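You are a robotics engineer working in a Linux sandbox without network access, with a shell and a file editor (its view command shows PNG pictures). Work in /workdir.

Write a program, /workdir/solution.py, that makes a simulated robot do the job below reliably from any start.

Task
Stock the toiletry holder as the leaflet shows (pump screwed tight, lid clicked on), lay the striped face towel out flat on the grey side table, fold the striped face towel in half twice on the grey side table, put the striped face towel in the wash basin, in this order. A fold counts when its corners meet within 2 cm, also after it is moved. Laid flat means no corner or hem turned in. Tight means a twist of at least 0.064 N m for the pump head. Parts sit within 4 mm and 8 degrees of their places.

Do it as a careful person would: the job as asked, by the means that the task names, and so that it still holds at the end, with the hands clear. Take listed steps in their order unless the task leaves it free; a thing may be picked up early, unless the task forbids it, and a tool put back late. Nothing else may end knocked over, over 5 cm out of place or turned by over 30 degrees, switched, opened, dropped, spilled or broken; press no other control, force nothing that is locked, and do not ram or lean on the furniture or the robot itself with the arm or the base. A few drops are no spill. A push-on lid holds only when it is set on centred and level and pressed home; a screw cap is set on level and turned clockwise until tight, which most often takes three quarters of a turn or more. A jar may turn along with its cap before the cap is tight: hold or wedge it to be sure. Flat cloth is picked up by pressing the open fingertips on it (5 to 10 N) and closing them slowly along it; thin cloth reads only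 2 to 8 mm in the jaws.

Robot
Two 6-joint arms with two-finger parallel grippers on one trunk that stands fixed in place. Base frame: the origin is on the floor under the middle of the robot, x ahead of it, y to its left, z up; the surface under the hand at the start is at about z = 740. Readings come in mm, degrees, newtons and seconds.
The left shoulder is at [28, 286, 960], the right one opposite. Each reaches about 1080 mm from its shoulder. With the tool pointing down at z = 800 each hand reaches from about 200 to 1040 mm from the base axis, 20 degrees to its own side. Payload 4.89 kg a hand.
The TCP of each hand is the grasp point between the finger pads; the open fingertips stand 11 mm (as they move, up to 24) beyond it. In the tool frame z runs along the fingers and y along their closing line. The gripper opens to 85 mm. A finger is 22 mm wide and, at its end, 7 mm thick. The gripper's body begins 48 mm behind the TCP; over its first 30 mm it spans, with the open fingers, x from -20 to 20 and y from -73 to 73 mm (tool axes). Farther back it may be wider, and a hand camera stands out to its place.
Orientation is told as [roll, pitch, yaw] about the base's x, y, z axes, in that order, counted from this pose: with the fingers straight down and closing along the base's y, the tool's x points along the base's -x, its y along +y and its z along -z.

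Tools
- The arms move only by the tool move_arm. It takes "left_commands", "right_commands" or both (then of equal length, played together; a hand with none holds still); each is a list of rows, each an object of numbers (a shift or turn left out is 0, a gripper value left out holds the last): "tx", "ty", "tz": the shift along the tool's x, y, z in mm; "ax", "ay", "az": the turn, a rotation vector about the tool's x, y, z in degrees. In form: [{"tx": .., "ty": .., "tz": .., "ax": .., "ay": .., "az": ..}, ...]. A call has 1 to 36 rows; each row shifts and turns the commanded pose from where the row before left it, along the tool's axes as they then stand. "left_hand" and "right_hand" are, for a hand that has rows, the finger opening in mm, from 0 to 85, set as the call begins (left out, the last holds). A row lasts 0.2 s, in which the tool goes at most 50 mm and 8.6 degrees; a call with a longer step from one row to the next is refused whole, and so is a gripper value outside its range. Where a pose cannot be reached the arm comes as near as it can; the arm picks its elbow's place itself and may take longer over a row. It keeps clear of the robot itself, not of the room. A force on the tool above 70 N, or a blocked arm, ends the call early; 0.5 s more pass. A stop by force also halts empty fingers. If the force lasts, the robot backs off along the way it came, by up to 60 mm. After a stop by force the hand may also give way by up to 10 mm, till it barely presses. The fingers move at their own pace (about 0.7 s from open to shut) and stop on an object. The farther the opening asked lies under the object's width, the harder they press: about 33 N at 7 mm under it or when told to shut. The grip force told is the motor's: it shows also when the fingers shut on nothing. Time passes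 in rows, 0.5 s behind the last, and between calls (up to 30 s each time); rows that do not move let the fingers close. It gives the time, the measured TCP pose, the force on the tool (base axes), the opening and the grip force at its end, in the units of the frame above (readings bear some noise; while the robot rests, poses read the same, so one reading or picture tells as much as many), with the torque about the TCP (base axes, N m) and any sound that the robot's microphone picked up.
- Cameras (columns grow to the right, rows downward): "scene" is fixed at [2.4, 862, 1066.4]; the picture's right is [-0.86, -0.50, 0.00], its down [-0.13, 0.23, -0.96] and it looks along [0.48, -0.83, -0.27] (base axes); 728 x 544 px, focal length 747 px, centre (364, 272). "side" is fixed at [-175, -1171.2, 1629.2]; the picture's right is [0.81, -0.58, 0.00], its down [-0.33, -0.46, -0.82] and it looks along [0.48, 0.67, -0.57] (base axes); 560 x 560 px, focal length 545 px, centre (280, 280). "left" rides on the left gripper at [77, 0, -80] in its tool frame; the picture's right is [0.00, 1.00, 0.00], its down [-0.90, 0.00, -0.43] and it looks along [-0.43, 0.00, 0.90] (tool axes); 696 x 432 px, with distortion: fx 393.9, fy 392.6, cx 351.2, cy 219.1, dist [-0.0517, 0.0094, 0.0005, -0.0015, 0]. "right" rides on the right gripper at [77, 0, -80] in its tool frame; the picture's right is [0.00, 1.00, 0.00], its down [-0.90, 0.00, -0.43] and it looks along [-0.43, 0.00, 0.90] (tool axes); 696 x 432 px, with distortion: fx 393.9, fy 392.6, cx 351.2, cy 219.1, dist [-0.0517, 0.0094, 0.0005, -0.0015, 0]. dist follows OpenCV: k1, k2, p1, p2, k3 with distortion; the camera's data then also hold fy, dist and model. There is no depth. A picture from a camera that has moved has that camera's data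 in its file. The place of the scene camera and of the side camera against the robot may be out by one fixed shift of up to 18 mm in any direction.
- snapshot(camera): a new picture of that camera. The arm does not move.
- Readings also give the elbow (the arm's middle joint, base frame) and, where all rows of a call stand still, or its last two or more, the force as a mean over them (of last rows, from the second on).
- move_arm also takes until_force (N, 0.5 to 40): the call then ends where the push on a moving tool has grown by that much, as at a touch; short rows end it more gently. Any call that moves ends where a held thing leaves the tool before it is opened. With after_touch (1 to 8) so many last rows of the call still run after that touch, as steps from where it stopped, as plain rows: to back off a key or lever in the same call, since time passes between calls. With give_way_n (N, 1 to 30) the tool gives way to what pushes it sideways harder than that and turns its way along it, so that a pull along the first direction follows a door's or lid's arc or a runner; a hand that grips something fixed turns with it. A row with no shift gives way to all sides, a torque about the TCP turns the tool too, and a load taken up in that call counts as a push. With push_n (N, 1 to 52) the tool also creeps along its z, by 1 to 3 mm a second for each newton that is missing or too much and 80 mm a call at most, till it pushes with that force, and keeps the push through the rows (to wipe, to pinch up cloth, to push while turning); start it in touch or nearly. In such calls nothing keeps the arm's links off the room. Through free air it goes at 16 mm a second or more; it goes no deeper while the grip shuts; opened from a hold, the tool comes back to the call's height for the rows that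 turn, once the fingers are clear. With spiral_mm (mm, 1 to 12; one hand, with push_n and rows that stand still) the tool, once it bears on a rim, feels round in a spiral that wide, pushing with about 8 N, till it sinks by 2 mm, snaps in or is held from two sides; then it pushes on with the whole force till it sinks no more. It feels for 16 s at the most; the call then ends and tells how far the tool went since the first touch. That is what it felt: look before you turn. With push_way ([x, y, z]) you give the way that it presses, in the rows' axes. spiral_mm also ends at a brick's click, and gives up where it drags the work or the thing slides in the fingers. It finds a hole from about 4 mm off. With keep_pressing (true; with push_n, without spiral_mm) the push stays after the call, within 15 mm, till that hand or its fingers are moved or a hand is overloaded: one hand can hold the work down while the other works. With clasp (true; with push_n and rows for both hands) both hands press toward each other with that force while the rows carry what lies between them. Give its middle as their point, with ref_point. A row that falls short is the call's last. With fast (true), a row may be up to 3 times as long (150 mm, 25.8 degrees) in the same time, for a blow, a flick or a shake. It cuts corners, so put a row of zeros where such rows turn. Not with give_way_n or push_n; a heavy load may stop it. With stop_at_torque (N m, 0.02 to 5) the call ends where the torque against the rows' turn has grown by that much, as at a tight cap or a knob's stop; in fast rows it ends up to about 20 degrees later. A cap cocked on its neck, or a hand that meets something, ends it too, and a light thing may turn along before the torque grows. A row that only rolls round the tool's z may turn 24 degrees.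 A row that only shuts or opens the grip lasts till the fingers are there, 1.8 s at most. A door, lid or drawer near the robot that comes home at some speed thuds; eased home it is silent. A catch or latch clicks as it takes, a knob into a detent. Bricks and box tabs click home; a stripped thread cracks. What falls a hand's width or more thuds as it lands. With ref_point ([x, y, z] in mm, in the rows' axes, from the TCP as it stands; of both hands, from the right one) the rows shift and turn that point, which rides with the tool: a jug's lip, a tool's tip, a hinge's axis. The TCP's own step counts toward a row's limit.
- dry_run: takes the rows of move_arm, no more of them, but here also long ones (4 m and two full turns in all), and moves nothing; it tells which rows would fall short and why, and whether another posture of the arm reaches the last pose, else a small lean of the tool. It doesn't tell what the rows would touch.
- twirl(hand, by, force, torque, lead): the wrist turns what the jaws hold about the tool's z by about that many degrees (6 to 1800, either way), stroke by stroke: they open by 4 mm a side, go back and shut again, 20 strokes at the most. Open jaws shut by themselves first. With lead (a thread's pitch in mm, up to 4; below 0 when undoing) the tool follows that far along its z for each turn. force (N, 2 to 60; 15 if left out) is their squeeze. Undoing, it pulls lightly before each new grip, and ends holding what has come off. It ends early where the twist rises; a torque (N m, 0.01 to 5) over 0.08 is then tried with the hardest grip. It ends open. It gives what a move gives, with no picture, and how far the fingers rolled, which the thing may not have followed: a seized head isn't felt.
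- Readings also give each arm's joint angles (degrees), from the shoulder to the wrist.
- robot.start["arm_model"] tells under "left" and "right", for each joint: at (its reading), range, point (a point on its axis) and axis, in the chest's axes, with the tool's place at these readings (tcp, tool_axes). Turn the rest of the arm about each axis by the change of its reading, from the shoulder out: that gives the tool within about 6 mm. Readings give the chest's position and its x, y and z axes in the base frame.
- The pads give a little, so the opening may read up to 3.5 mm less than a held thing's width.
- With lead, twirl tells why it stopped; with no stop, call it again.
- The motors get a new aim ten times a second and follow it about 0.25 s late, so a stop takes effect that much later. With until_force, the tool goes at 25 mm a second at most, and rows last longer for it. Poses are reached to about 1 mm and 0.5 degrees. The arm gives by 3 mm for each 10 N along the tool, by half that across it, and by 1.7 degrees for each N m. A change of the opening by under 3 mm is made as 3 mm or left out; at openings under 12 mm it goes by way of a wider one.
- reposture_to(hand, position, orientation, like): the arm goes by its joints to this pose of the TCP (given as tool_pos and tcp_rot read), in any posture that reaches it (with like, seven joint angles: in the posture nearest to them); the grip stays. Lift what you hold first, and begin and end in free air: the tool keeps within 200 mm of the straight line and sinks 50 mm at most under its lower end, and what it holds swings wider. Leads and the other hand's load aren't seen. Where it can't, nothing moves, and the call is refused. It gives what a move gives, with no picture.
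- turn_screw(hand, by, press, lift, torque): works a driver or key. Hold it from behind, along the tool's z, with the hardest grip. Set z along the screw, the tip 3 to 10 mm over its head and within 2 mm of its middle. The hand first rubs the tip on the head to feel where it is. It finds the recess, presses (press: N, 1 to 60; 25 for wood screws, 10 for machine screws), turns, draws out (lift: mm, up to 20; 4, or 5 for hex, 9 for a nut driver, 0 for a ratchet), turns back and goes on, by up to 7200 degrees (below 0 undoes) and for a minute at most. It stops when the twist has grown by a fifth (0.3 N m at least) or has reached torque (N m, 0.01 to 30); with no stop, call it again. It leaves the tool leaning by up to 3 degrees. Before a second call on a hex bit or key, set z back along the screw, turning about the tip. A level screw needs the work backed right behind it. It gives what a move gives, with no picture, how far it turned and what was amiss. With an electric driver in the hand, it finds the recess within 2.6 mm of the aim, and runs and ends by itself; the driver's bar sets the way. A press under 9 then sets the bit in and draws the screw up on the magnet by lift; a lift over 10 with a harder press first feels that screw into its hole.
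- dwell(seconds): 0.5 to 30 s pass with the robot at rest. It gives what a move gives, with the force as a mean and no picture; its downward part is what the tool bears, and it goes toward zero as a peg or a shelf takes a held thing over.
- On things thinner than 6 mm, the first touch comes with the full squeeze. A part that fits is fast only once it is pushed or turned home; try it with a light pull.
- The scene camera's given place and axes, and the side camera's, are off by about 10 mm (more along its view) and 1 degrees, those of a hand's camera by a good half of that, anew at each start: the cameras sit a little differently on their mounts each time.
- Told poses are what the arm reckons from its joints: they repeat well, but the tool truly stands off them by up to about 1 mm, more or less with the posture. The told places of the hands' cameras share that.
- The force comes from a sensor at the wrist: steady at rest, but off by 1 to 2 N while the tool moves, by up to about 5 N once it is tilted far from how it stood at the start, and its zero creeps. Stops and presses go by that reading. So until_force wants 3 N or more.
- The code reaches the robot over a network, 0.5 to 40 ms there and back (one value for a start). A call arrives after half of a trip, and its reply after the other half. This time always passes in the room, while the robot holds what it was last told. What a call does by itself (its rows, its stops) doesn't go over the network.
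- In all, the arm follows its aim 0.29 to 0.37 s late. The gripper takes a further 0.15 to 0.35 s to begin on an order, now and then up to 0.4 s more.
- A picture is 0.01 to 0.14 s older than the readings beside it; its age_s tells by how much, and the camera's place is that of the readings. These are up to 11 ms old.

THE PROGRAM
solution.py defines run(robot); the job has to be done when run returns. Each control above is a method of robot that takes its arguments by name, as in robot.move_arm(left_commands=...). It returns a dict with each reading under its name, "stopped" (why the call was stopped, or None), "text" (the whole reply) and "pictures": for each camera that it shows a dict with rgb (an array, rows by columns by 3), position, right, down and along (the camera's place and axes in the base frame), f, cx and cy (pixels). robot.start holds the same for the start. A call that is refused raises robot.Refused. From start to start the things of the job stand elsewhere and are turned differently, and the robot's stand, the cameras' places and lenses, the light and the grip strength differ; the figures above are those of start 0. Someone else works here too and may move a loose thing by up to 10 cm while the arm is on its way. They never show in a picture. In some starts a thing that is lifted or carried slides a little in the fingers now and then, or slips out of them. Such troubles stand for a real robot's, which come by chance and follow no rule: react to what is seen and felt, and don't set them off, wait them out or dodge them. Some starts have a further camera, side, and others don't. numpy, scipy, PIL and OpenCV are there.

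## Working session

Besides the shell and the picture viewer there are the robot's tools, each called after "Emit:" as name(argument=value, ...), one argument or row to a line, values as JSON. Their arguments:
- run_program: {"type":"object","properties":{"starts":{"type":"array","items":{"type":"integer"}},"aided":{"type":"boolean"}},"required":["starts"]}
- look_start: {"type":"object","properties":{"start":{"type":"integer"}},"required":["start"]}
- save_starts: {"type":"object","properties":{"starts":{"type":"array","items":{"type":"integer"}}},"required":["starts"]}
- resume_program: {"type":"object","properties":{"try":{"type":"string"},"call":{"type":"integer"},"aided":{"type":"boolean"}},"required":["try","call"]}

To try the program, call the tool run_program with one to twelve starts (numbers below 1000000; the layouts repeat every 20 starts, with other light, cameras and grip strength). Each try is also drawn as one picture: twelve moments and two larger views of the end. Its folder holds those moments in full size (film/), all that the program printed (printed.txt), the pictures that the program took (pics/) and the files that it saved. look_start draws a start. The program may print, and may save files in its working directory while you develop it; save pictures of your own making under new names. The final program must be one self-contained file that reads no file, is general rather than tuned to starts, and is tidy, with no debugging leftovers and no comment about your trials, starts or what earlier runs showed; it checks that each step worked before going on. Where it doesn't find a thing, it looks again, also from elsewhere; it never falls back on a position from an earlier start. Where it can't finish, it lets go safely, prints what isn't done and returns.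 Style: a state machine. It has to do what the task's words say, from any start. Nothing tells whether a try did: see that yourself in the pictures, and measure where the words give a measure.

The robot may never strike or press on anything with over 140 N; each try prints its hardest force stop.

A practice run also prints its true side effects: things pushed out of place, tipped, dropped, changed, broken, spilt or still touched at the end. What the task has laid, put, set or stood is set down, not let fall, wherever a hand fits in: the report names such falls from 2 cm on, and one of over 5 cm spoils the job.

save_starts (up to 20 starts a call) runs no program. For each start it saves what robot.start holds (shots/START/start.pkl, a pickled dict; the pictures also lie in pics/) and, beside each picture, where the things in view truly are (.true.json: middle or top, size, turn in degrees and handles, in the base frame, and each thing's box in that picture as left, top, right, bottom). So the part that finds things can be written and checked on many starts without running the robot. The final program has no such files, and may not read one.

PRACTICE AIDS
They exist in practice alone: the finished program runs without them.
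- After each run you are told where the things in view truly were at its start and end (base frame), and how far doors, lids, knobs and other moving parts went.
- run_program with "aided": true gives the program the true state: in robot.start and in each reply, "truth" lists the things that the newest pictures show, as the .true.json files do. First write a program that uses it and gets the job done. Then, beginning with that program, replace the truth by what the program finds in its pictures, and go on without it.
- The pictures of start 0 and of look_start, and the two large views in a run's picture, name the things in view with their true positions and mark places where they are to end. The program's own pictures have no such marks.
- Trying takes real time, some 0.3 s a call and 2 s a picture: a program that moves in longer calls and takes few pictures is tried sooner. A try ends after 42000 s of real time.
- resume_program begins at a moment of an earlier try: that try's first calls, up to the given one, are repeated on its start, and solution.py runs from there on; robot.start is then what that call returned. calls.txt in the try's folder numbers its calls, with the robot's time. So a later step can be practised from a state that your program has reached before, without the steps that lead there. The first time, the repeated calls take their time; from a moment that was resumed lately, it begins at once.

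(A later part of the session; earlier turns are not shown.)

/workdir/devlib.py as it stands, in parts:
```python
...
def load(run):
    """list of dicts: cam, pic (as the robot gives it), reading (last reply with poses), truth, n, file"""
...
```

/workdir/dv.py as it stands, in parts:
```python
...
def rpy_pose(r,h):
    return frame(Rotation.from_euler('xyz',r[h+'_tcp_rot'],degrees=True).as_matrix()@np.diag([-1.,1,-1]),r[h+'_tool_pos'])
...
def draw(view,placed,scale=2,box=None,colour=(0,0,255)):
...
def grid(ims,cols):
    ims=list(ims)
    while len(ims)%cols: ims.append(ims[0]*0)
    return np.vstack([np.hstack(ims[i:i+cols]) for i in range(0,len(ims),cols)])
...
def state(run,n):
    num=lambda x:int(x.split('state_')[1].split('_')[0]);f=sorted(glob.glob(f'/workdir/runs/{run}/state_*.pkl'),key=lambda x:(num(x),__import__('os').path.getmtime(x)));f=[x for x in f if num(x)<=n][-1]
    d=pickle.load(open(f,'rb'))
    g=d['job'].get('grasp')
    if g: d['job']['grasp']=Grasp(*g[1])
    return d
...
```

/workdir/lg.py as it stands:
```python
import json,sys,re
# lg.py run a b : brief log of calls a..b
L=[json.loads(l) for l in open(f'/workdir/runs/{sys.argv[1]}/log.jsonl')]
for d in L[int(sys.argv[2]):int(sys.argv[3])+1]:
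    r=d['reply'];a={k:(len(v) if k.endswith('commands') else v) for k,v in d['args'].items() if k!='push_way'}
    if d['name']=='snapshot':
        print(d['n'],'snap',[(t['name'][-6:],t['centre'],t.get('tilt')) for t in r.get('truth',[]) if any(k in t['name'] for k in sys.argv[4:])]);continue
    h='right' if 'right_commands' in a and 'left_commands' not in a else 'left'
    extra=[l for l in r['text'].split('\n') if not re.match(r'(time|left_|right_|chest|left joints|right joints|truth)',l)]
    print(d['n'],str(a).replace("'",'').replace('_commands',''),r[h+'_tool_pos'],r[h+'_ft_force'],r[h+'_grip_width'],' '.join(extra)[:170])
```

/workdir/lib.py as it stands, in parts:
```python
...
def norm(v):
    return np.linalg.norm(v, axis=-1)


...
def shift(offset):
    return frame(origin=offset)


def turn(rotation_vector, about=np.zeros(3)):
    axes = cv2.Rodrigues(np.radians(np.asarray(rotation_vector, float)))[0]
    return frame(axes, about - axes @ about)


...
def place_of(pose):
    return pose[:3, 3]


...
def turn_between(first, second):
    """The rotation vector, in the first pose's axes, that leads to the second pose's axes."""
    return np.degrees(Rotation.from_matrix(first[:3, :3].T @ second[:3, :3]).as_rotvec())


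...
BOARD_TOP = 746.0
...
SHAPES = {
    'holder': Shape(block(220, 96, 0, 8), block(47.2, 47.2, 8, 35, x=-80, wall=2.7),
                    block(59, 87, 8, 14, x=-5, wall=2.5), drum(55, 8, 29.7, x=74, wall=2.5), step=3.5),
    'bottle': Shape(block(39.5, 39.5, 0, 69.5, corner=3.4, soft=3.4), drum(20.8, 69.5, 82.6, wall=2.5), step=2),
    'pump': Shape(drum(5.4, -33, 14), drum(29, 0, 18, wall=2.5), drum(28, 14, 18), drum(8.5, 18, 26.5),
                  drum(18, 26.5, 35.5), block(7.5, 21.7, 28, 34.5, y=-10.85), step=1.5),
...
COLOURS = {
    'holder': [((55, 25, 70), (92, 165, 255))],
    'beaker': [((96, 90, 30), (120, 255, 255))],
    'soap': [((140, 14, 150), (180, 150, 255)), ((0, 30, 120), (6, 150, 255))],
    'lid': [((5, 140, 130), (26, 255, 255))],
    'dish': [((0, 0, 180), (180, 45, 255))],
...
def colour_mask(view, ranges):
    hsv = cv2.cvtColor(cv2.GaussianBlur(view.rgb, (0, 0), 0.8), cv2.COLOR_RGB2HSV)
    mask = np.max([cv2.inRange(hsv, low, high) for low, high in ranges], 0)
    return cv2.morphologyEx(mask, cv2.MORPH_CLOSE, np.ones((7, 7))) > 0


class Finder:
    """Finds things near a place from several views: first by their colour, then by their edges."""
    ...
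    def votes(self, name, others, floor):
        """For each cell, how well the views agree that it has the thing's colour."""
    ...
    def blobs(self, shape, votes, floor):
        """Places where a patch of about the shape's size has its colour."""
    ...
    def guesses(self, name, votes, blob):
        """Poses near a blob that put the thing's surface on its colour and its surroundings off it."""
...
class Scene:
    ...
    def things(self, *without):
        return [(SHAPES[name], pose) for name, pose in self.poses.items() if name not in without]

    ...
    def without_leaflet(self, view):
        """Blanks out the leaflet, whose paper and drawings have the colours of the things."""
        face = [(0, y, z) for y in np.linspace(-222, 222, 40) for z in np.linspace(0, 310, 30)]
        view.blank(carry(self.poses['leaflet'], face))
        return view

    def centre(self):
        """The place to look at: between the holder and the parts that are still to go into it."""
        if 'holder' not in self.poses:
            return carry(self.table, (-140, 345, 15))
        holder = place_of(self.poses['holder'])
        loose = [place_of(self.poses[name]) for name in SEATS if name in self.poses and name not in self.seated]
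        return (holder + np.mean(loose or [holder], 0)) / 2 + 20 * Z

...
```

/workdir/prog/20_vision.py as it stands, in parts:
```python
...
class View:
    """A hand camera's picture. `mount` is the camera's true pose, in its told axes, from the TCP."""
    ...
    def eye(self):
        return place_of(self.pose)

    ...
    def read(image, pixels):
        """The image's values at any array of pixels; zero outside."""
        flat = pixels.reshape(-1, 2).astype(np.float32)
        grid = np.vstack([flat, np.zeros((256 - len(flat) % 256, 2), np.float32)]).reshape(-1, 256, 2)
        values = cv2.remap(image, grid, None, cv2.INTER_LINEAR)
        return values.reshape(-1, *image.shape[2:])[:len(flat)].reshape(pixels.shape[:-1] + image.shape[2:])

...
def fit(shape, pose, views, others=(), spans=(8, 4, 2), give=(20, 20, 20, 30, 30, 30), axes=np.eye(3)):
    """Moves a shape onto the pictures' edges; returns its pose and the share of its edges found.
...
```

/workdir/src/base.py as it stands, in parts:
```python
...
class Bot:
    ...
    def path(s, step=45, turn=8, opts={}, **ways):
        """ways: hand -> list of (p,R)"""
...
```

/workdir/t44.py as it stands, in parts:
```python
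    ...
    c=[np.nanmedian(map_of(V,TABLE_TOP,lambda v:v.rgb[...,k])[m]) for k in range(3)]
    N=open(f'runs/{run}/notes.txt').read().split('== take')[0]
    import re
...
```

```bash
cd /workdir && cat mont.py; ls runs/034_start81/pics/*.png | sed 's/.*\///' | sed -n 14,45p | tr '\n' ' '; python lg.py 034_start81 64 68; python lg.py 034_start81 82 92
```

```text
import sys,cv2,numpy as np
# mont.py out cols scale files...
out,cols,sc=sys.argv[1],int(sys.argv[2]),float(sys.argv[3])
ims=[]
for f in sys.argv[4:]:
    i=cv2.imread(f); i=cv2.resize(i,None,fx=sc,fy=sc,interpolation=cv2.INTER_AREA if sc<1 else cv2.INTER_CUBIC)
    cv2.putText(i,'/'.join(f.split('/')[-3:]).replace('/pics','')[:-4],(3,12),0,0.4,(255,255,0),1)
    ims.append(i)
H=max(i.shape[0] for i in ims);W=max(i.shape[1] for i in ims)
rows=(len(ims)+cols-1)//cols
M=np.zeros((rows*H,cols*W,3),np.uint8)
for k,i in enumerate(ims): M[k//cols*H:k//cols*H+i.shape[0],k%cols*W:k%cols*W+i.shape[1]]=i
cv2.imwrite(out,M)
031_left.png 040_left.png 042_left.png 044_left.png 047_left.png 050_left.png 057_left.png 066_left.png 069_left.png 071_left.png 073_left.png 076_left.png 087_left.png 090_left.png 092_left.png 094_left.png 097_left.png 104_left.png 115_left.png 117_left.png 120_left.png 122_left.png 125_left.png 127_left.png 129_left.png 131_left.png 134_left.png 136_left.png 138_left.png 140_left.png 143_left.png 145_left.png 64 {left: 6, until_force: 6} [431.4, 328.4, 776.0] [0.4, 2.5, -0.7] 38.8 
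65 {left: 1, left_hand: 21.0} [431.4, 328.4, 776.0] [0.5, 2.4, -0.3] 28.7 
66 {left: 4} [431.2, 328.8, 831.9] [1.0, 2.8, -1.2] 28.7 
67 {left: 26} [446.3, 322.3, 906.7] [-0.1, 3.1, -0.9] 19.9 heard: thud stopped in row 6 (left hand): the held thing left the tool; the commanded pose is now the measured one
68 {left: 1, left_hand: 31.9} [446.5, 322.2, 906.6] [-0.6, 2.7, -0.9] 31.8 
82 {left: 6, until_force: 6} [459.2, 363.6, 787.6] [0.5, 1.5, 0.0] 49.3 
83 {left: 1, left_hand: 21.0} [459.2, 363.7, 787.6] [0.3, 1.0, 3.0] 29.0 
84 {left: 4} [459.5, 363.2, 842.2] [0.5, 1.1, -0.4] 29.0 
85 {left: 10} [511.3, 306.2, 916.1] [0.1, 1.1, 1.0] 29.0 
86 snap []
87 {left: 11, until_force: 5} [511.3, 306.2, 883.0] [0.8, 0.5, 0.3] 28.7 stopped in row 10 (left hand): the force on the tool changed by as much as was asked; the commanded pose now lies on the row's line, as far along as the tool got
88 {left: 3} [511.0, 306.5, 943.6] [0.6, 0.8, -0.2] 28.7 
89 {left: 9} [459.3, 363.9, 831.8] [0.1, 1.8, -0.1] 28.7 
90 {left: 2} [459.1, 363.3, 803.7] [0.1, 1.8, 0.7] 28.7 
91 {left: 12, until_force: 3.5} [459.4, 363.5, 787.7] [-0.7, 1.8, -0.5] 28.7 stopped in row 9 (left hand): the force on the tool changed by as much as was asked; the commanded pose now lies on the row's line, as far along as the tool got
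92 {left: 1, left_hand: 39.0} [459.3, 363.5, 787.7] [-0.9, 1.8, -0.3] 39.2 
```

```bash
cd /workdir && P=runs/034_start81/pics; python mont.py v/m.png 2 1 $P/069_left.png $P/071_left.png $P/073_left.png $P/076_left.png $P/087_left.png $P/092_left.png; cat dv.py | head -40
```

```text
from lib import *
import lib,devlib,json,time
np.set_printoptions(suppress=True,precision=2,linewidth=200)
def rpy_pose(r,h):
    return frame(Rotation.from_euler('xyz',r[h+'_tcp_rot'],degrees=True).as_matrix()@np.diag([-1.,1,-1]),r[h+'_tool_pos'])
def views_of(run,cam='left'):
    D=[d for d in devlib.load(run) if d['cam']==cam]
    T={}
    for d in D:
        for k,t in d['truth'].items(): T.setdefault(k,t)
    return [View(d['pic'],rpy_pose(d['reading'],cam),d['reading'][cam+'_grip_width']) for d in D],T
def draw(view,placed,scale=2,box=None,colour=(0,0,255)):
    im=cv2.resize(view.rgb[:,:,::-1],None,fx=scale,fy=scale,interpolation=cv2.INTER_CUBIC)
    B=Bodies(placed)
    for s,p in placed:
        pts=carry(p,s.outline(carry(inverse(p),view.eye))[0]);uv=view.project(pts)
        ok=(View.read(view.clear,uv)>0)&~B.hide(pts,view.eye)
        for u in (uv[ok]+.5)*scale-.5: cv2.circle(im,tuple(int(a) for a in (u*16).round()),12,colour,-1,cv2.LINE_AA,4)
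    if box is not None:
        c=(view.project(np.array(box[0],float))*scale).astype(int);h=box[1]
        im=cv2.copyMakeBorder(im,3*h,3*h,3*h,3*h,0);c=np.clip(c,-h,None)+3*h;im=im[c[1]-h:c[1]+h,c[0]-h:c[0]+h]
        if im.shape[:2]!=(2*h,2*h): im=np.zeros((2*h,2*h,3),np.uint8)
    return im
def grid(ims,cols):
    ims=list(ims)
    while len(ims)%cols: ims.append(ims[0]*0)
    return np.vstack([np.hstack(ims[i:i+cols]) for i in range(0,len(ims),cols)])
NAMES=dict(holder='toiletry holder',bottle='body wash bottle',pump='pump head',dish='soap dish',soap='guest soap',beaker='sipping beaker',lid='spout lid',stand='pump stand')
import pickle,glob
def state(run,n):
    num=lambda x:int(x.split('state_')[1].split('_')[0]);f=sorted(glob.glob(f'/workdir/runs/{run}/state_*.pkl'),key=lambda x:(num(x),__import__('os').path.getmtime(x)));f=[x for x in f if num(x)<=n][-1]
    d=pickle.load(open(f,'rb'))
    g=d['job'].get('grasp')
    if g: d['job']['grasp']=Grasp(*g[1])
    return d
def view_at(run,n,cam='left'):
    """first snapshot at or after call n"""
    D=[d for d in devlib.load(run) if d['cam']==cam and d['n']>=n][0];s=state(run,D['n'])
    v=View(D['pic'],rpy_pose(D['reading'],cam),D['reading'][cam+'_grip_width'],s['mounts'][cam]);v.truth=D['truth'];v.n=D['n']
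    return v,s
```

View /workdir/v/m.png

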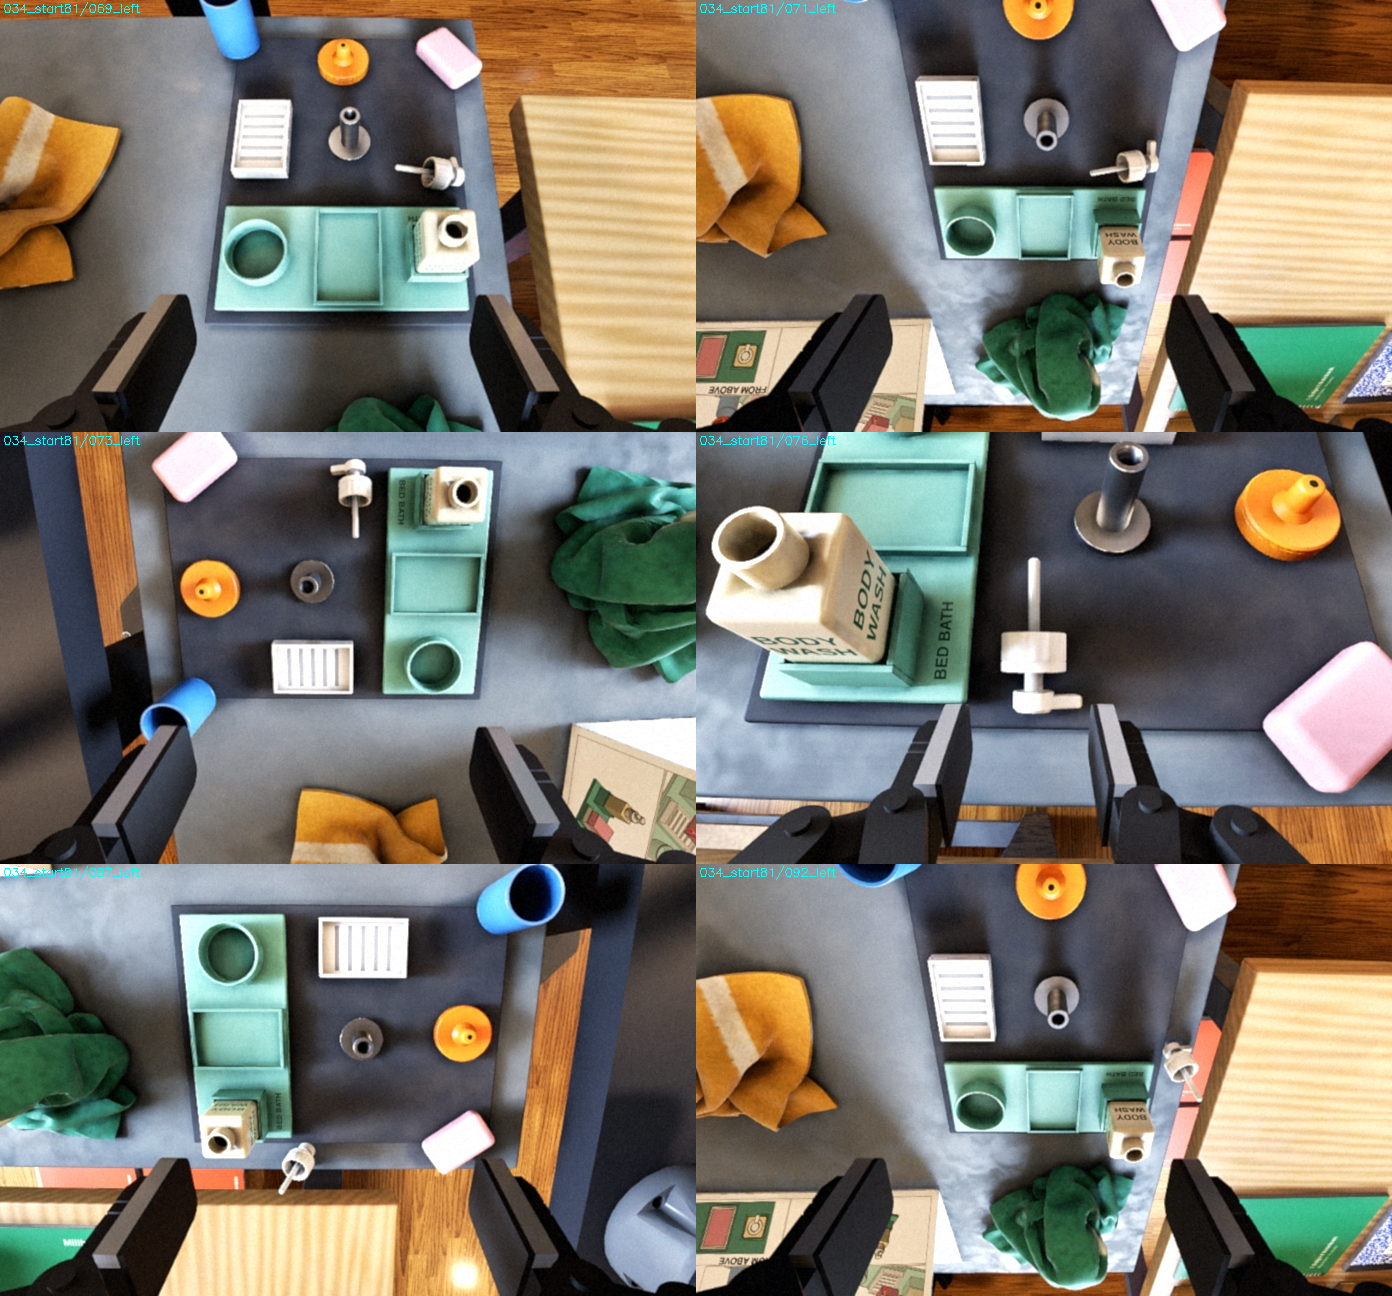

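```bash
cd /workdir && export OMP_NUM_THREADS=1 OPENBLAS_NUM_THREADS=1 && cat > t50.py <<'E'
from dv import *
import sys
def survey_views(run,n,count=4):
    D=[d for d in devlib.load(run) if d['cam']=='left' and d['n']>n][:count];s=state(run,D[-1]['n']+1)
    V=[View(d['pic'],rpy_pose(d['reading'],'left'),d['reading']['left_grip_width'],s['mounts']['left']) for d in D]
    sc=Scene();vars(sc).update(s['scene'])
    return [sc.without_leaflet(v) for v in V],sc
if __name__=='__main__':
    V,sc=survey_views('034_start81',69)
    p=sc.poses['pump'];print(p)
    others=sc.things('pump');c=place_of(p)
    F=Finder(V,sc.centre(),260);votes=F.votes('pump',others,BOARD_TOP)
    B=F.blobs(SHAPES['pump'],votes,BOARD_TOP);print(B)
    for b in B:
        for m,g in F.guesses('pump',votes,b):
            t=time.time();q,s=fit(SHAPES['pump'],g,V,others,spans=(12,6,3,2))
            print(round(m,2),place_of(g).round(),g[:3,2].round(2),'->',round(s,2),place_of(q).round(),q[:3,2].round(2),round(time.time()-t,2))
    ims=[draw(v,[(SHAPES['pump'],p)],3,(c,150)) for v in V]
    for v in V:
        w=View.__new__(View);w.__dict__.update(v.__dict__);w.rgb=np.dstack([colour_mask(v,COLOURS['pump'])*np.uint8(255)]*3)
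        ims.append(draw(w,[(SHAPES['pump'],p)],3,(c,150)))
    cv2.imwrite('v/m.png',grid(ims,4))
E
python t50.py
```

```text
[[  0.88   0.39   0.26 452.02]
 [ -0.46   0.84   0.3  355.22]
 [ -0.1   -0.39   0.92 762.31]
 [  0.     0.     0.     1.  ]]
[array([451.28, 356.9 , 746.  ], dtype=float32), array([574.28,  92.9 , 746.  ], dtype=float32), array([520.28,  89.9 , 746.  ], dtype=float32), array([607.28, 341.9 , 746.  ], dtype=float32), array([592.28, 122.9 , 746.  ], dtype=float32), array([679.28, 125.9 , 746.  ], dtype=float32), array([340.28,  86.9 , 746.  ], dtype=float32)]
0.82 [454. 355. 763.] [0.09 0.31 0.95] -> 0.3 [452. 355. 763.] [0.22 0.31 0.92] 0.07
0.79 [453. 358. 765.] [ 0.23 -0.12  0.96] -> 0.31 [452. 355. 763.] [0.25 0.3  0.92] 0.05
0.79 [451. 358. 763.] [0.36 0.13 0.92] -> 0.31 [452. 355. 763.] [0.23 0.3  0.92] 0.05
0.77 [454. 354. 767.] [0.03 0.23 0.97] -> 0.31 [452. 355. 763.] [0.24 0.3  0.92] 0.05
0.76 [458. 357. 760.] [-0.54  0.07  0.84] -> 0.22 [458. 362. 764.] [-0.37 -0.52  0.77] 0.05
0.75 [461. 366. 775.] [-0.47 -0.8  -0.38] -> 0.13 [458. 370. 771.] [-0.25 -0.95 -0.18] 0.05
0.64 [561.  92. 781.] [ 0.62  0.36 -0.7 ] -> 0.05 [562.  90. 770.] [ 0.5   0.43 -0.75] 0.05
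0.64 [563.  89. 762.] [ 0.97  0.25 -0.04] -> 0.03 [552.  94. 787.] [ 0.96  0.24 -0.13] 0.05
0.64 [571.  84. 770.] [ 0.08  0.97 -0.22] -> 0.02 [570.  74. 765.] [ 0.18  0.97 -0.18] 0.05
0.63 [567.  91. 779.] [ 0.43  0.5  -0.75] -> 0.05 [564.  89. 768.] [ 0.47  0.48 -0.74] 0.05
0.63 [573.  93. 780.] [ 0.34  0.79 -0.51] -> 0.03 [569.  92. 788.] [ 0.32  0.74 -0.59] 0.05
0.63 [571.  90. 766.] [ 0.8   0.55 -0.24] -> 0.02 [566.  89. 779.] [ 0.78  0.39 -0.49] 0.05
0.58 [549.  93. 761.] [ 0.96 -0.21  0.21] -> 0.03 [552. 100. 768.] [ 0.85 -0.48  0.2 ] 0.05
0.58 [560.  98. 768.] [-0.13 -0.3   0.94] -> 0.06 [567.  98. 753.] [-0.17 -0.54  0.82] 0.05
0.52 [519.  95. 759.] [ 0.8  -0.48  0.36] -> 0.03 [523.  96. 772.] [ 0.55 -0.53  0.65] 0.05
0.51 [542.  98. 767.] [ 0.04 -0.14  0.99] -> 0.04 [535. 106. 773.] [ 0.31 -0.29  0.9 ] 0.05
0.51 [514.  96. 758.] [ 0.81 -0.57  0.11] -> 0.03 [521.  98. 747.] [ 0.62 -0.78  0.09] 0.06
0.5 [529.  81. 762.] [-0.79  0.51 -0.33] -> 0.04 [531.  84. 749.] [-0.73  0.68  0.06] 0.06
0.49 [611. 337. 771.] [-0.93  0.15 -0.32] -> 0.04 [621. 337. 756.] [-0.9   0.08 -0.43] 0.05
0.48 [614. 340. 767.] [-0.97 -0.12 -0.21] -> 0.05 [621. 337. 756.] [-0.9   0.08 -0.43] 0.05
0.48 [606. 333. 773.] [-0.85  0.39 -0.36] -> 0.05 [596. 336. 787.] [-0.93  0.32  0.15] 0.04
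0.48 [611. 334. 772.] [-0.89  0.34 -0.32] -> 0.05 [612. 330. 776.] [-0.99  0.1  -0.04] 0.05
0.47 [614. 337. 762.] [-0.81  0.52 -0.26] -> 0.06 [606. 334. 791.] [-0.82  0.56 -0.1 ] 0.04
0.47 [581. 336. 764.] [ 0.91  0.27 -0.32] -> 0.05 [583. 337. 757.] [ 0.86  0.03 -0.51] 0.05
0.59 [577. 115. 759.] [ 0.05 -0.93  0.37] -> 0.08 [575. 105. 756.] [ 0.31 -0.73  0.61] 0.05
0.59 [582.  91. 763.] [-1.    0.08  0.05] -> 0.03 [578.  92. 774.] [-0.95  0.3   0.1 ] 0.05
0.59 [584. 112. 757.] [-0.15 -0.97  0.21] -> 0.04 [571. 110. 775.] [-0.12 -0.99 -0.04] 0.05
0.58 [572.  99. 761.] [ 0.97 -0.19 -0.13] -> 0.03 [564. 104. 776.] [ 0.85 -0.52  0.  ] 0.06
0.57 [587. 127. 753.] [ 0.58 -0.67  0.46] -> 0.02 [584. 124. 751.] [ 0.68 -0.74 -0.01] 0.06
0.57 [579. 116. 771.] [0.24 0.03 0.97] -> 0.02 [577. 111. 779.] [0.24 0.12 0.96] 0.05
0.63 [701. 133. 770.] [-0.27 -0.67 -0.69] -> 0.05 [707. 142. 766.] [-0.45 -0.77 -0.45] 0.05
0.63 [674. 132. 767.] [ 0.15 -0.84 -0.52] -> 0.04 [667. 139. 778.] [ 0.26 -0.68 -0.69] 0.05
0.62 [683. 133. 767.] [-0.14 -0.83 -0.54] -> 0.05 [698. 134. 754.] [-0.12 -0.66 -0.74] 0.06
0.62 [682. 137. 756.] [ 0.   -1.    0.02] -> 0.09 [688. 144. 749.] [-0.09 -0.98  0.2 ] 0.05
0.62 [677. 140. 758.] [ 0.06 -0.94  0.34] -> 0.08 [704. 140. 736.] [ 0.   -0.96  0.29] 0.05
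0.62 [698. 135. 765.] [-0.27 -0.88 -0.4 ] -> 0.06 [700. 140. 769.] [-0.36 -0.88 -0.29] 0.05
0.41 [324.  86. 754.] [0.98 0.08 0.21] -> 0.04 [316.  91. 751.] [ 1.    0.05 -0.07] 0.06
0.41 [327.  86. 758.] [0.99 0.09 0.07] -> 0.03 [319.  94. 757.] [ 0.97  0.12 -0.19] 0.07
0.4 [328.  89. 758.] [ 0.92 -0.26 -0.28] -> 0.02 [327.  95. 746.] [ 0.9  -0.35 -0.26] 0.07
0.4 [324.  87. 760.] [ 0.99 -0.01 -0.12] -> 0.04 [320.  96. 762.] [ 0.97 -0.1  -0.21] 0.06
0.39 [319.  85. 756.] [0.99 0.11 0.01] -> 0.04 [314.  90. 747.] [ 0.98  0.21 -0.01] 0.06
0.39 [329.  88. 758.] [ 0.99 -0.17 -0.01] -> 0.02 [332.  93. 745.] [ 0.94 -0.24  0.26] 0.06
```

View /workdir/v/m.png

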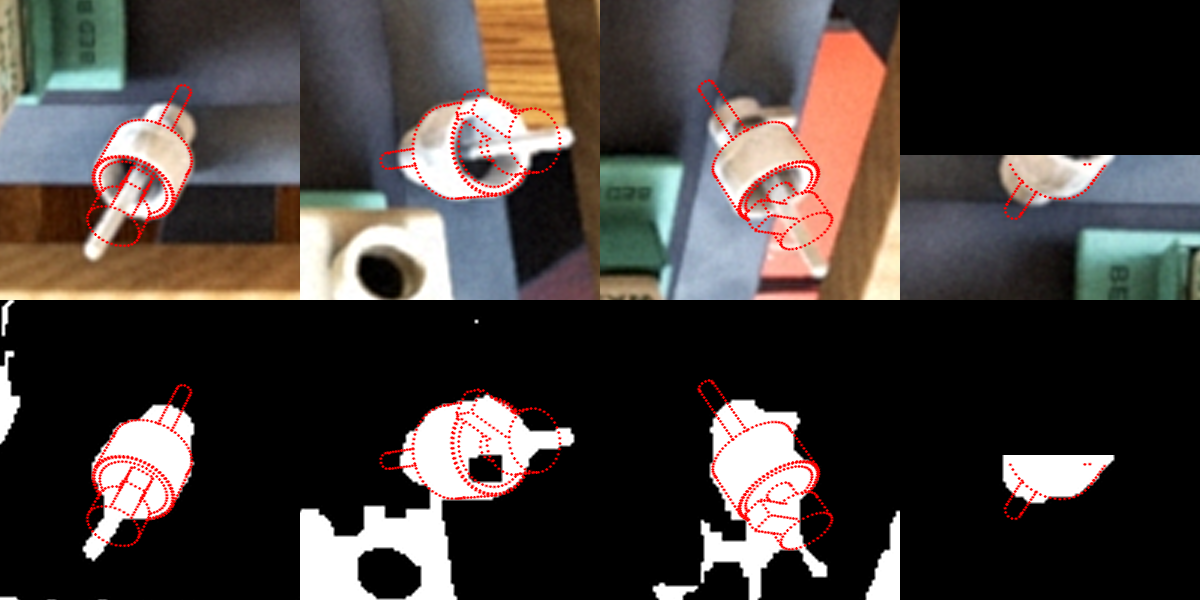

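```bash
cd /workdir && sed -n '/== map_towel/,$p' runs/034_start83/notes.txt | cut -c1-220; echo; sed -n '/== fold_long/,$p' runs/034_start91/notes.txt | cut -c1-200 | grep -v -E "basin|pushed"
```

```text
== map_towel lid 235 357.0
  basin (array([ 509.29, -419.23,  740.17]), -0.116043087480025) 0.23802154423615832
  room [ 554.   -144.25  740.  ] -120.27233674411127 -105.77056317977508
== make_room lid 246 368.6
  basin (array([ 511.66, -418.87,  739.96]), -0.5786321380518173) 0.29277515699696965
  pushed None [-1.2  0.3  0.2]
== make_room lid 256 389.4
  basin (array([ 513.75, -523.48,  739.85]), -0.10237783728955736) 0.3026082409645539
== spread lid 262 395.9
  towel True 30755.0 [[505.5, 85.4], [481.6, -154.2], [613.9, -160.9], [643.1, 41.7]] 132.8 [193. 237.]
  tips [(497.0, -153.0, 37, False), (615.0, -160.0, 134, False), (643.0, 38.0, -126, False), (506.0, 85.0, -69, True), (458.0, 7.0, -16, False)]
  chosen {'left': (506.0, 85.0, 21), 'right': (615.0, -160.0, -136)} []
  hover left [ 1.2 -1.1] 4.0
  hover right [12.5  5.8] 9.0
  pressed [(np.float64(7.8), [-0.2, -0.4, -1.0]), (np.float64(6.0), [0.8, 0.3, 2.3])]
  pinched [(3.3, [0.0, -1.2, -0.9]), (0.0, [1.0, 0.2, 5.0])]
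  let go [(3.3, [509.2, 77.2, 765.9], [-0.8, -0.2, 6.9]), (0.0, [624.3, -149.7, 771.8], [-1.9, 1.9, 8.5])]
!! the fingers did not catch the cloth
== recover lid 274 413.4
== spread lid 274 413.4
  towel True 35557.0 [[500.4, 86.6], [487.2, -162.0], [614.7, -183.7], [640.1, 40.0]] 134.9 [190. 244.]
  tips [(496.0, -163.0, 38, False), (615.0, -184.0, 130, True), (638.0, 37.0, -126, False), (500.0, 87.0, -65, True)]
  chosen {'left': (500.0, 87.0, 25), 'right': (615.0, -184.0, -140)} []
  hover left [ 1.5 -1.3] 4.0
  hover right [10.5  8. ] 8.0
  pressed [(np.float64(7.1), [0.6, -0.5, -0.9]), (np.float64(7.1), [-0.2, 0.0, -0.7])]
  pinched [(3.3, [1.3, -1.1, -0.5]), (2.3, [-0.1, 0.6, -0.4])]
== lay lid 286 427.8
  stretched 387 [-0.6 -1.7 -0.3] [-1.6  2.1 -0.3]
  taut 387 [-0.6 -1.7 -0.3] [-1.6  2.1 -0.3] 2.6 2.3
  let go [(24.1, [399.4, 58.5, 766.7], [0.2, 0.5, 2.8]), (24.1, [399.1, -347.1, 767.9], [-0.9, 0.3, 3.5])]
== spread lid 295 453.6
  towel True 111218.0 [[395.9, 46.7], [406.2, -363.4], [672.7, -354.6], [673.3, 66.8]] 14.2 [280. 421.]
  tips [(409.0, -360.0, 56, False), (673.0, -355.0, 133, True), (673.0, 67.0, -132, True), (396.0, 47.0, -38, True)]
  chosen {'left': (673.0, 67.0, -222), 'right': (673.0, -355.0, -137)} []
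  hover left [-1.6 -1.1] 3.0
  hover right [10.3 11. ] 11.0
  pressed [(np.float64(8.2), [-0.5, -0.4, -1.3]), (np.float64(8.1), [0.9, -0.0, -1.0])]
  pinched [(2.6, [-1.0, -2.7, -0.8]), (2.6, [0.5, 1.9, -0.8])]
== lay lid 307 467.3
  stretched 409 [-0.4 -1.8 -0.1] [-1.3  2.3 -1.2]
  taut 409 [-0.4 -1.8 -0.1] [-1.3  2.3 -1.2] 2.3 2.3
  let go [(24.4, [400.0, 70.1, 766.0], [-0.4, 0.3, 1.8]), (23.8, [399.0, -358.1, 766.7], [-1.0, 0.7, 1.1])]
== spread lid 316 488.9
  towel True 114172.0 [[405.6, 42.9], [421.2, -360.0], [695.0, -359.5], [678.8, 63.2]] 8.3 [285. 423.]
== fold_long lid 321 492.7
  clear [24, 25]
  hover left [-0.6 -0.2] 3.0
  hover right [ 0.3 17. ] 18.0
  pressed [(np.float64(6.3), [0.7, 0.0, 2.5]), (np.float64(6.1), [1.0, -0.1, 2.4])]
  pinched [(5.0, [-0.2, -0.4, 4.6]), (5.0, [1.3, -0.0, 4.9])]
  mate left [405.64  42.87] 0 0
  mate right [ 421.21 -360.  ] 43 [18.93  0.03]
  let go [(5.0, [455.7, 45.4, 781.3], [0.6, -9.4, 0.2]), (5.0, [473.1, -342.9, 780.6], [-1.3, 9.9, -0.1])]
== fold_short lid 334 509.7
  towel True 54720.5 [[412.3, 46.3], [425.5, -366.0], [561.0, -362.3], [548.0, 57.5]] 76.6 [138. 421.]
  clear [4]
  hover right [-9.9  0.8] 1.0
  pressed [(np.float64(8.1), [0.5, 0.5, -0.7])]
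  pinched [(11.6, [0.8, 0.9, 4.1])]
  mate right [412.3   46.26] 44 [  0.44 -16.17]
  let go [(7.9, [479.4, 2.0, 791.8], [0.4, 0.1, 0.0])]
== return_basin lid 350 532.5
  basin (array([ 513.77, -522.25,  739.91]), -1.2634400947516695) 0.29905820700675845
  pushed None [-1.6  0.1 -0.6]
== return_basin lid 361 552.8
  basin (array([ 516.19, -416.61,  740.05]), -1.1990525144924222) 0.28374735369790954
== stow lid 367 559.2
  towel True 26770.0 [[412.0, 28.1], [423.3, -154.7], [557.2, -150.9], [562.3, 34.5]] 140.3 [149. 201.]
  clear 42 25
  hover right [7.  2.3] 4.0
  pressed [(np.float64(8.3), [1.1, -0.5, -1.2])]
  pinched [(10.6, [2.5, 0.1, 5.9])]
  bared 0.0 0.0
  let go 9.2 [ 601.  -363.7  784.4] [-2.2 -0.1  3. ]
== finish lid 383 588.3
  final True [152. 204.] 27982.5 [117.69  97.07]

== fold_long lid 331 502.7
  clear [25, 25]
  hover left [-0.8 -0.6] 3.0
  hover right [-1.6  0.3] 3.0
  pressed [(np.float64(6.7), [-0.3, -0.3, 3.1]), (np.float64(6.1), [-0.4, 0.4, 2.4])]
  pinched [(4.3, [-0.2, -1.0, 5.4]), (4.3, [-0.1, 0.3, 4.5])]
  mate left [303.46 108.37] 43 [18.44 -0.82]
  mate right [ 296.35 -306.7 ] 45 [19.62 -0.88]
  let go [(4.3, [355.4, 103.8, 780.5], [0.8, -0.6, -0.6]), (4.3, [351.1, -285.4, 781.2], [0.6, -0.8, 0.3])]
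== fold_short lid 344 520.1
  towel True 58019.5 [[317.9, 117.9], [307.4, -300.2], [451.2, -307.6], [454.3, 114.6]] 75.0 [143. 423.]
  clear [16]
  hover right [4.  4.5] 6.0
  pressed [(np.float64(7.6), [0.8, 0.2, -0.7])]
  pinched [(8.6, [1.6, 0.6, 5.4])]
  mate right [317.9  117.94] 43 [ -0.51 -17.09]
  let go [(8.3, [382.3, 69.4, 791.1], [1.3, -0.6, -0.3])]
== stow lid 377 572.2
  towel True 26682.5 [[318.0, 109.3], [314.0, -81.0], [458.6, -78.8], [458.4, 108.0]] 136.8 [144. 193.]
  clear 42 -1
  clear 49 25
  hover right [ 1.2 -1.9] 2.0
  pressed [(np.float64(12.4), [0.4, 0.3, -2.1])]
  pinched [(9.7, [1.5, 0.0, 5.8])]
  bared 0.0 0.0
  let go 9.4 [ 490.2 -292.1  784.6] [-0.8 -1.1  1.9]
== finish lid 393 602.7
  final True [148. 203.] 27602.0 [114.06  93.61]
```

```bash
cd /workdir && export OMP_NUM_THREADS=1 && cat > t51.py <<'E'
from dv import *
import sys
run=sys.argv[1]
N=open(f'runs/{run}/notes.txt').read().split('\n')
n0=[int(l.split()[3]) for l in N if l.startswith('== '+sys.argv[2])][-1]
D=[d for d in devlib.load(run) if d['n']>=n0]
print([(d['n'],d['cam']) for d in D])
ims=[]
for d in D:
    if len(sys.argv)>3 and str(d['n']) not in sys.argv[3:]: continue
    im=np.ascontiguousarray(d['pic']['rgb'][:,:,::-1]);cv2.putText(im,f"{d['n']} {d['cam']}",(5,20),0,.6,(255,255,0),2);ims.append(im)
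cv2.imwrite('v/m.png',grid(ims,2) if len(ims)<=6 else cv2.resize(grid(ims,3),None,fx=.7,fy=.7,interpolation=cv2.INTER_AREA))
E
python t51.py 034_start83 fold_long
```

```text
[(321, 'right'), (323, 'left'), (324, 'right'), (330, 'left'), (331, 'right'), (338, 'left'), (339, 'right'), (341, 'right'), (347, 'right'), (354, 'right'), (356, 'right'), (365, 'right'), (367, 'right'), (369, 'left'), (370, 'right'), (372, 'right'), (378, 'right'), (385, 'right')]
```

View /workdir/v/m.png

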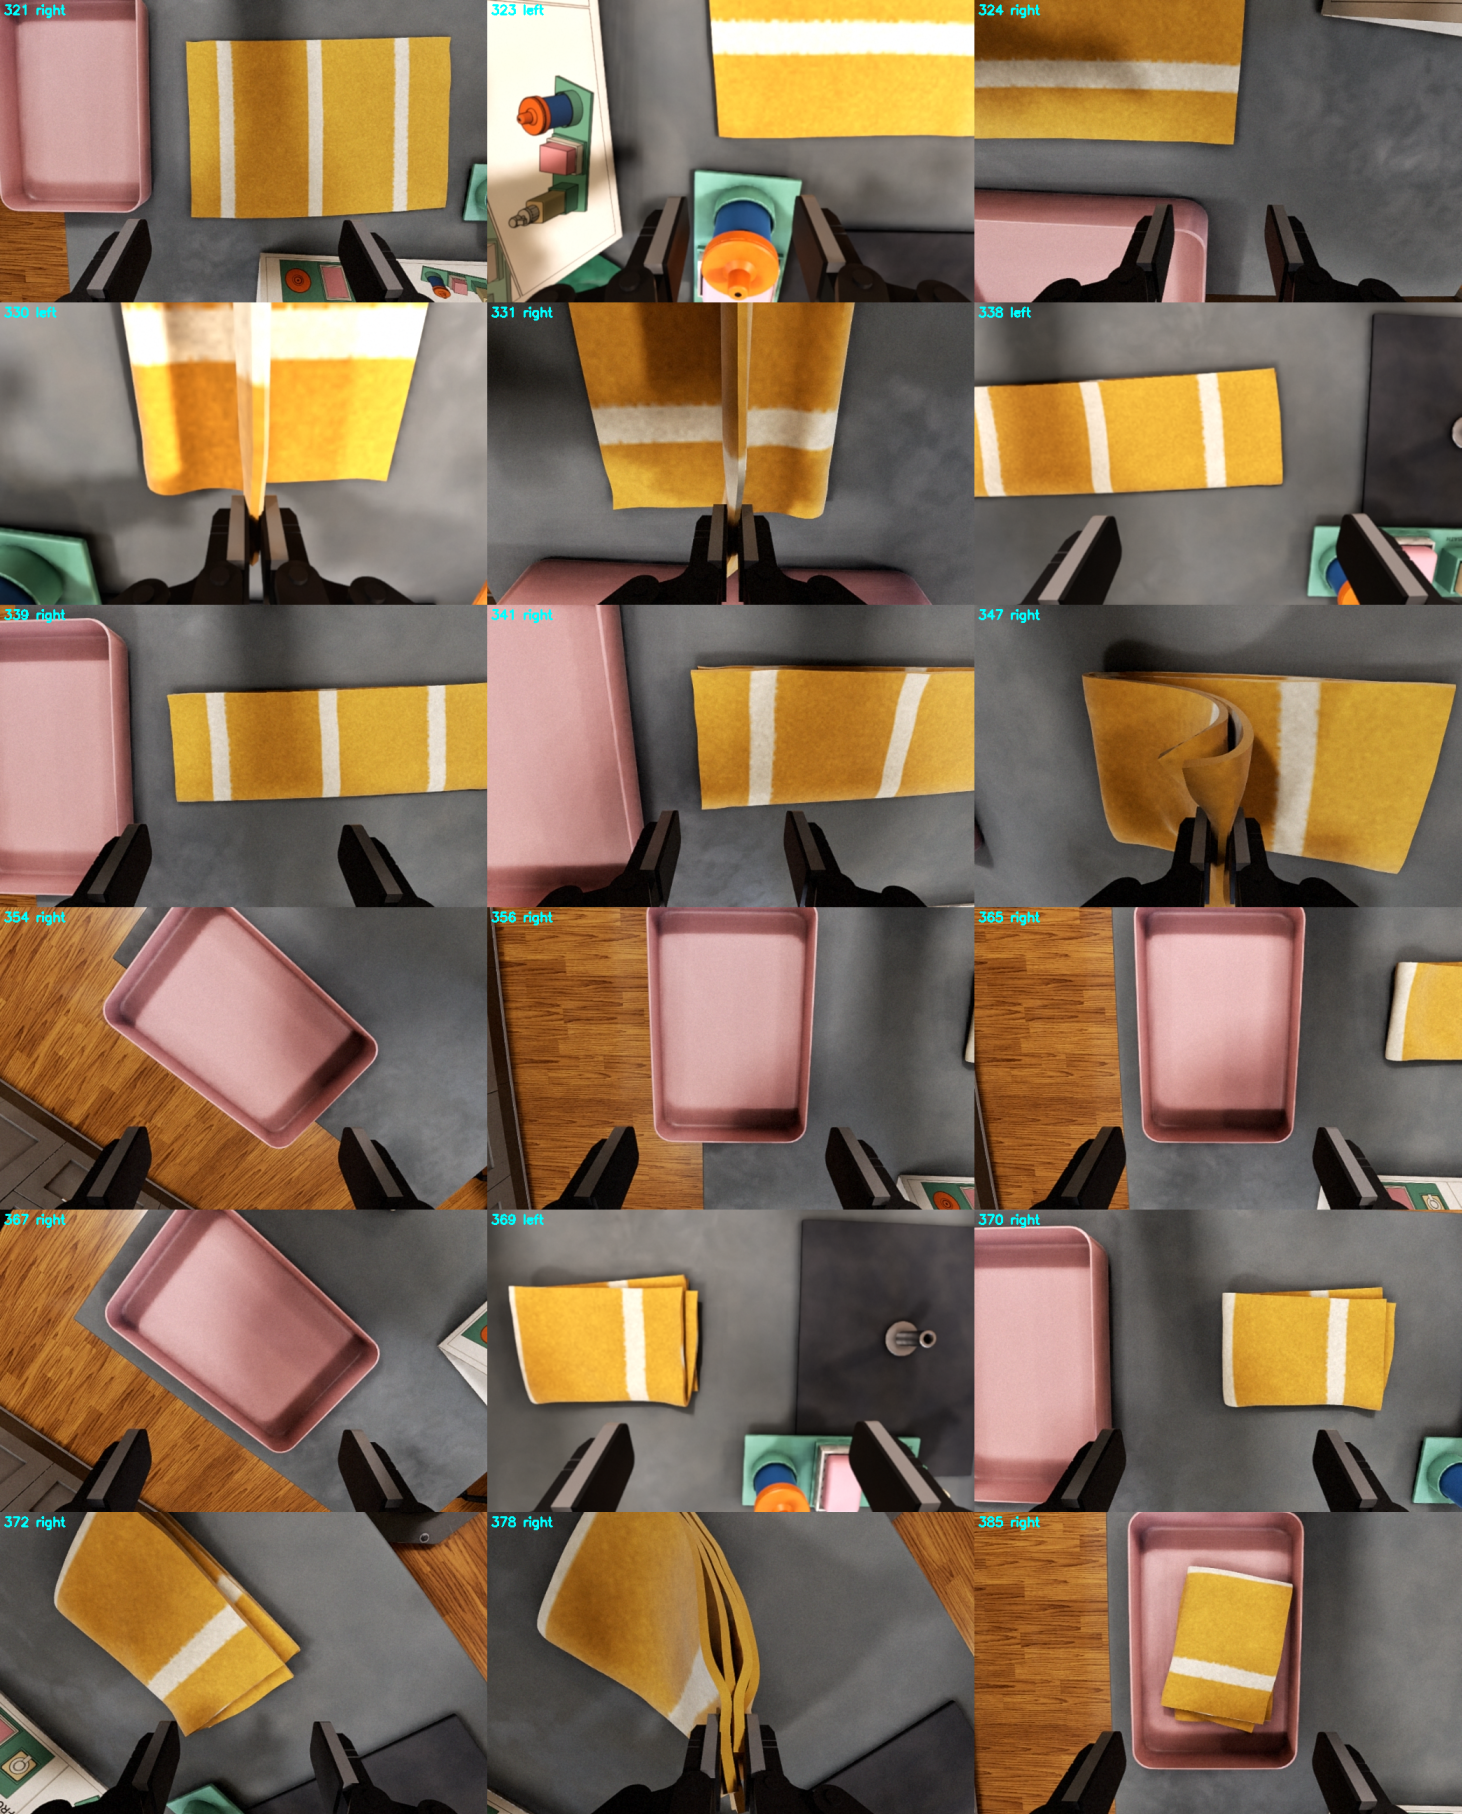

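```bash
cd /workdir && export OMP_NUM_THREADS=1 OPENBLAS_NUM_THREADS=1 && cat > t52.py <<'E'
from dv import *
import sys,re,os
def right_views(run):
    f=f'v/right_{run}.pkl'
    if not os.path.exists(f):
        D=[d for d in devlib.load(run) if d['cam']=='right']
        pickle.dump([(d['n'],d['pic'],rpy_pose(d['reading'],'right'),d['reading']['right_grip_width']) for d in D[:14]],open(f,'wb'))
    return pickle.load(open(f,'rb'))
def matches_of(views):
    features = [view.features for view in views]
    return np.array([(i, j, *features[i][0][best.queryIdx], *features[j][0][best.trainIdx])
               for i, j in itertools.combinations(range(len(views)), 2)
               for best, second in cv2.BFMatcher().knnMatch(features[i][1], features[j][1], k=2)
               if best.distance < 0.7 * second.distance])
def misses(views,matches,values):
    told = np.array([view.told for view in views]);m=shift(values[3:]) @ turn(values[:3])
    first, second = ((told @ m)[matches[:, k].astype(int)] for k in (0, 1))
    a = np.einsum('nij,nj->ni', first[:, :3, :3], matches[:, 2:5]);b = np.einsum('nij,nj->ni', second[:, :3, :3], matches[:, 5:8])
    base = second[:, :3, 3] - first[:, :3, 3]
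    return views[0].focal[0] * np.sum(np.cross(a, b) * base, 1) / (np.hypot(norm(np.cross(a, base)), norm(np.cross(b, base))) + 1e-9)
def vals(m): return np.r_[turn_between(np.eye(4),m),place_of(m)]
if __name__=='__main__':
  for run in sorted(glob.glob('runs/030_*')+glob.glob('runs/034_*'))[int(sys.argv[1])::2]:
    run=run[5:];A=right_views(run)
    if len(A)<5: continue
    V=[View(*a[1:]) for a in A[:5]];M=matches_of(V);m=state(run,9999)['mounts']['right'];v=vals(m);told=vals(V[0].mount)
    r=misses(V,M,v);ok=np.abs(r)<1
    J=np.column_stack([(misses(V,M[ok],v+1e-3*e)-r[ok])/1e-3 for e in np.eye(6)]);sd=np.sqrt(np.diag(np.linalg.inv(J.T@J)))*0.35
    N=open(f'runs/{run}/notes.txt').read()
    h=re.findall(r'hover right (\[.*?\])',N.split('== fold_long')[-1])
    print(run[4:],(v-told).round(1),len(M),ok.sum(),'sd',sd.round(2),*h,flush=True)
E
python t52.py 0 > v/t46a.txt 2>&1 & python t52.py 1 > v/t46b.txt 2>&1; wait; sort v/t46a.txt v/t46b.txt
```

```text
start61 [-0.6  1.1 -0.6 -3.7 -4.6  1.8] 255 121 sd [0.02 0.02 0.04 0.13 0.25 0.65] [-1.9 -1.1] [6.4 1.8] [ 0.3 -0.3]
start62 [-0.3 -0.2  0.1 -2.5  1.4 -4. ] 282 148 sd [0.02 0.01 0.03 0.1  0.2  0.69] [-1.3 -0.3] [-1.4  1.1] [-3.2 -9.7]
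start63 [ 0.1 -0.1 -0.3  1.3  0.3 -2.7] 302 152 sd [0.02 0.01 0.03 0.12 0.23 0.58] [-0.6 -2.4] [-0.1 -0. ] [-1.6  0.6]
start65 [ 0.5 -0.4 -0.3 -3.9  0.2  2.5] 306 177 sd [0.02 0.01 0.03 0.13 0.2  0.55] [-2.9  1. ] [ 5.9 -0.5] [-0.3 -4.1]
start67 [-0.2  0.2  0.3 -0.2 -3.8  3.9] 271 141 sd [0.02 0.01 0.03 0.13 0.24 0.68] [-0.3  1.3] [ 0.6 -0.8] [ -6.1 -11.8]
start68 [ 0.1  0.1  0.3 -0.8 -2.1 -0. ] 254 111 sd [0.01 0.01 0.03 0.12 0.2  0.64] [-3.2  0.9] [3.  1.3] [2.4 0.1]
start69 [ 0.3 -0.1  0.1 -6.  -5.2 -6.5] 282 184 sd [0.01 0.01 0.02 0.09 0.2  0.59] [-0.7 -0.8] [ 3.3 -0.3] [ 3.8 -0.7]
start72 [ 0.1 -0.9  0.3 -1.9  0.4 -6.6] 365 223 sd [0.02 0.01 0.02 0.12 0.19 0.54] [-1.   3.1] [5.3 0.1] [3.2 0.9]
start73 [-0.6  0.4 -0.3 -2.8  0.5 -7.9] 325 187 sd [0.02 0.01 0.03 0.11 0.21 0.69] [-1.  -0.7] [5.8 3.5] [ 3.6 -3.6]
start74 [-0.5  0.3  0.   4.3  3.1  6.6] 256 99 sd [0.04 0.03 0.04 0.19 0.29 0.53] [2.3 1. ] [1.8 1.3] [-0.4 -0. ] [ 0.6 -3.7]
start76 [ 0.1 -0.3  0.1 -5.8 -3.  -2.2] 291 161 sd [0.02 0.01 0.03 0.09 0.24 0.58] [-1.  -1.4] [1.2 1.1] [-5.  -5.8]
start77 [  0.3  -0.1   0.1  -6.8  -3.8 -11.2] 260 143 sd [0.02 0.01 0.03 0.12 0.24 0.57] [-1.3  1.4] [ 1.3 -1.1] [4.7 1.1]
start82 [-0.5 -0.2  0.1 -2.6  3.3 -9.3] 294 145 sd [0.02 0.02 0.04 0.13 0.26 0.78] [-2.3  1. ] [ 4.2 -1.2] [ 1.8 -0.6]
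start83 [ -4.4   0.4  -0.3   1.8 -42.7  -9.2] 306 87 sd [0.02 0.02 0.03 0.12 0.13 0.57] [ 0.3 17. ] [-9.9  0.8] [7.  2.3]
start84 [ 0.8  0.3 -0.1 -1.   3.6 -5.9] 200 109 sd [0.03 0.01 0.04 0.12 0.28 0.74] [-1.6  2.1] [2.5 1.8] [-1. -0.]
start85 [ 0.1 -0.8  0.4  4.4  2.1 -9.9] 243 143 sd [0.02 0.02 0.03 0.17 0.24 0.54] [-1.5  0.2] [4.4 1.8] [ 4.7 -0.6]
start86 [-0.3 -0.4 -0.5  0.   1.5 -0.2] 262 112 sd [0.02 0.01 0.03 0.14 0.24 0.67] [-2.  -2.4] [4.7 1.2] [ 0.7 -1.4]
start87 [-0.  -1.1 -0.2  1.2  8.4  4.2] 319 142 sd [0.02 0.01 0.02 0.04 0.3  0.8 ] [  1.4 -12. ] [2.1 2.1] [-4.8  2.9]
start88 [ 0.7  0.6 -0.3  4.2 -0.5 -3.2] 241 88 sd [0.03 0.02 0.05 0.14 0.34 0.85] [-1.2 -2. ] [2.3 1.6] [-3.2 -3.7]
start89 [ 0.3 -0.2 -0.1  0.8 -3.8  5. ] 275 177 sd [0.02 0.01 0.03 0.12 0.23 0.58] [-0.8 -1.7] [ 3.8 -1.7] [ 1.7 -0.7]
start90 [-0.2 -0.2  0.  -3.6 -1.3 -0.1] 341 197 sd [0.02 0.01 0.02 0.12 0.18 0.5 ] [-1.5 -0.4] [ 7.5 -0.3] [ 0.6 -2.7]
start91 [-0.1  0.4  0.3 -0.3 -5.9 -5.8] 308 186 sd [0.02 0.01 0.03 0.11 0.21 0.68] [-1.6  0.3] [4.  4.5] [ 1.2 -1.9]
```

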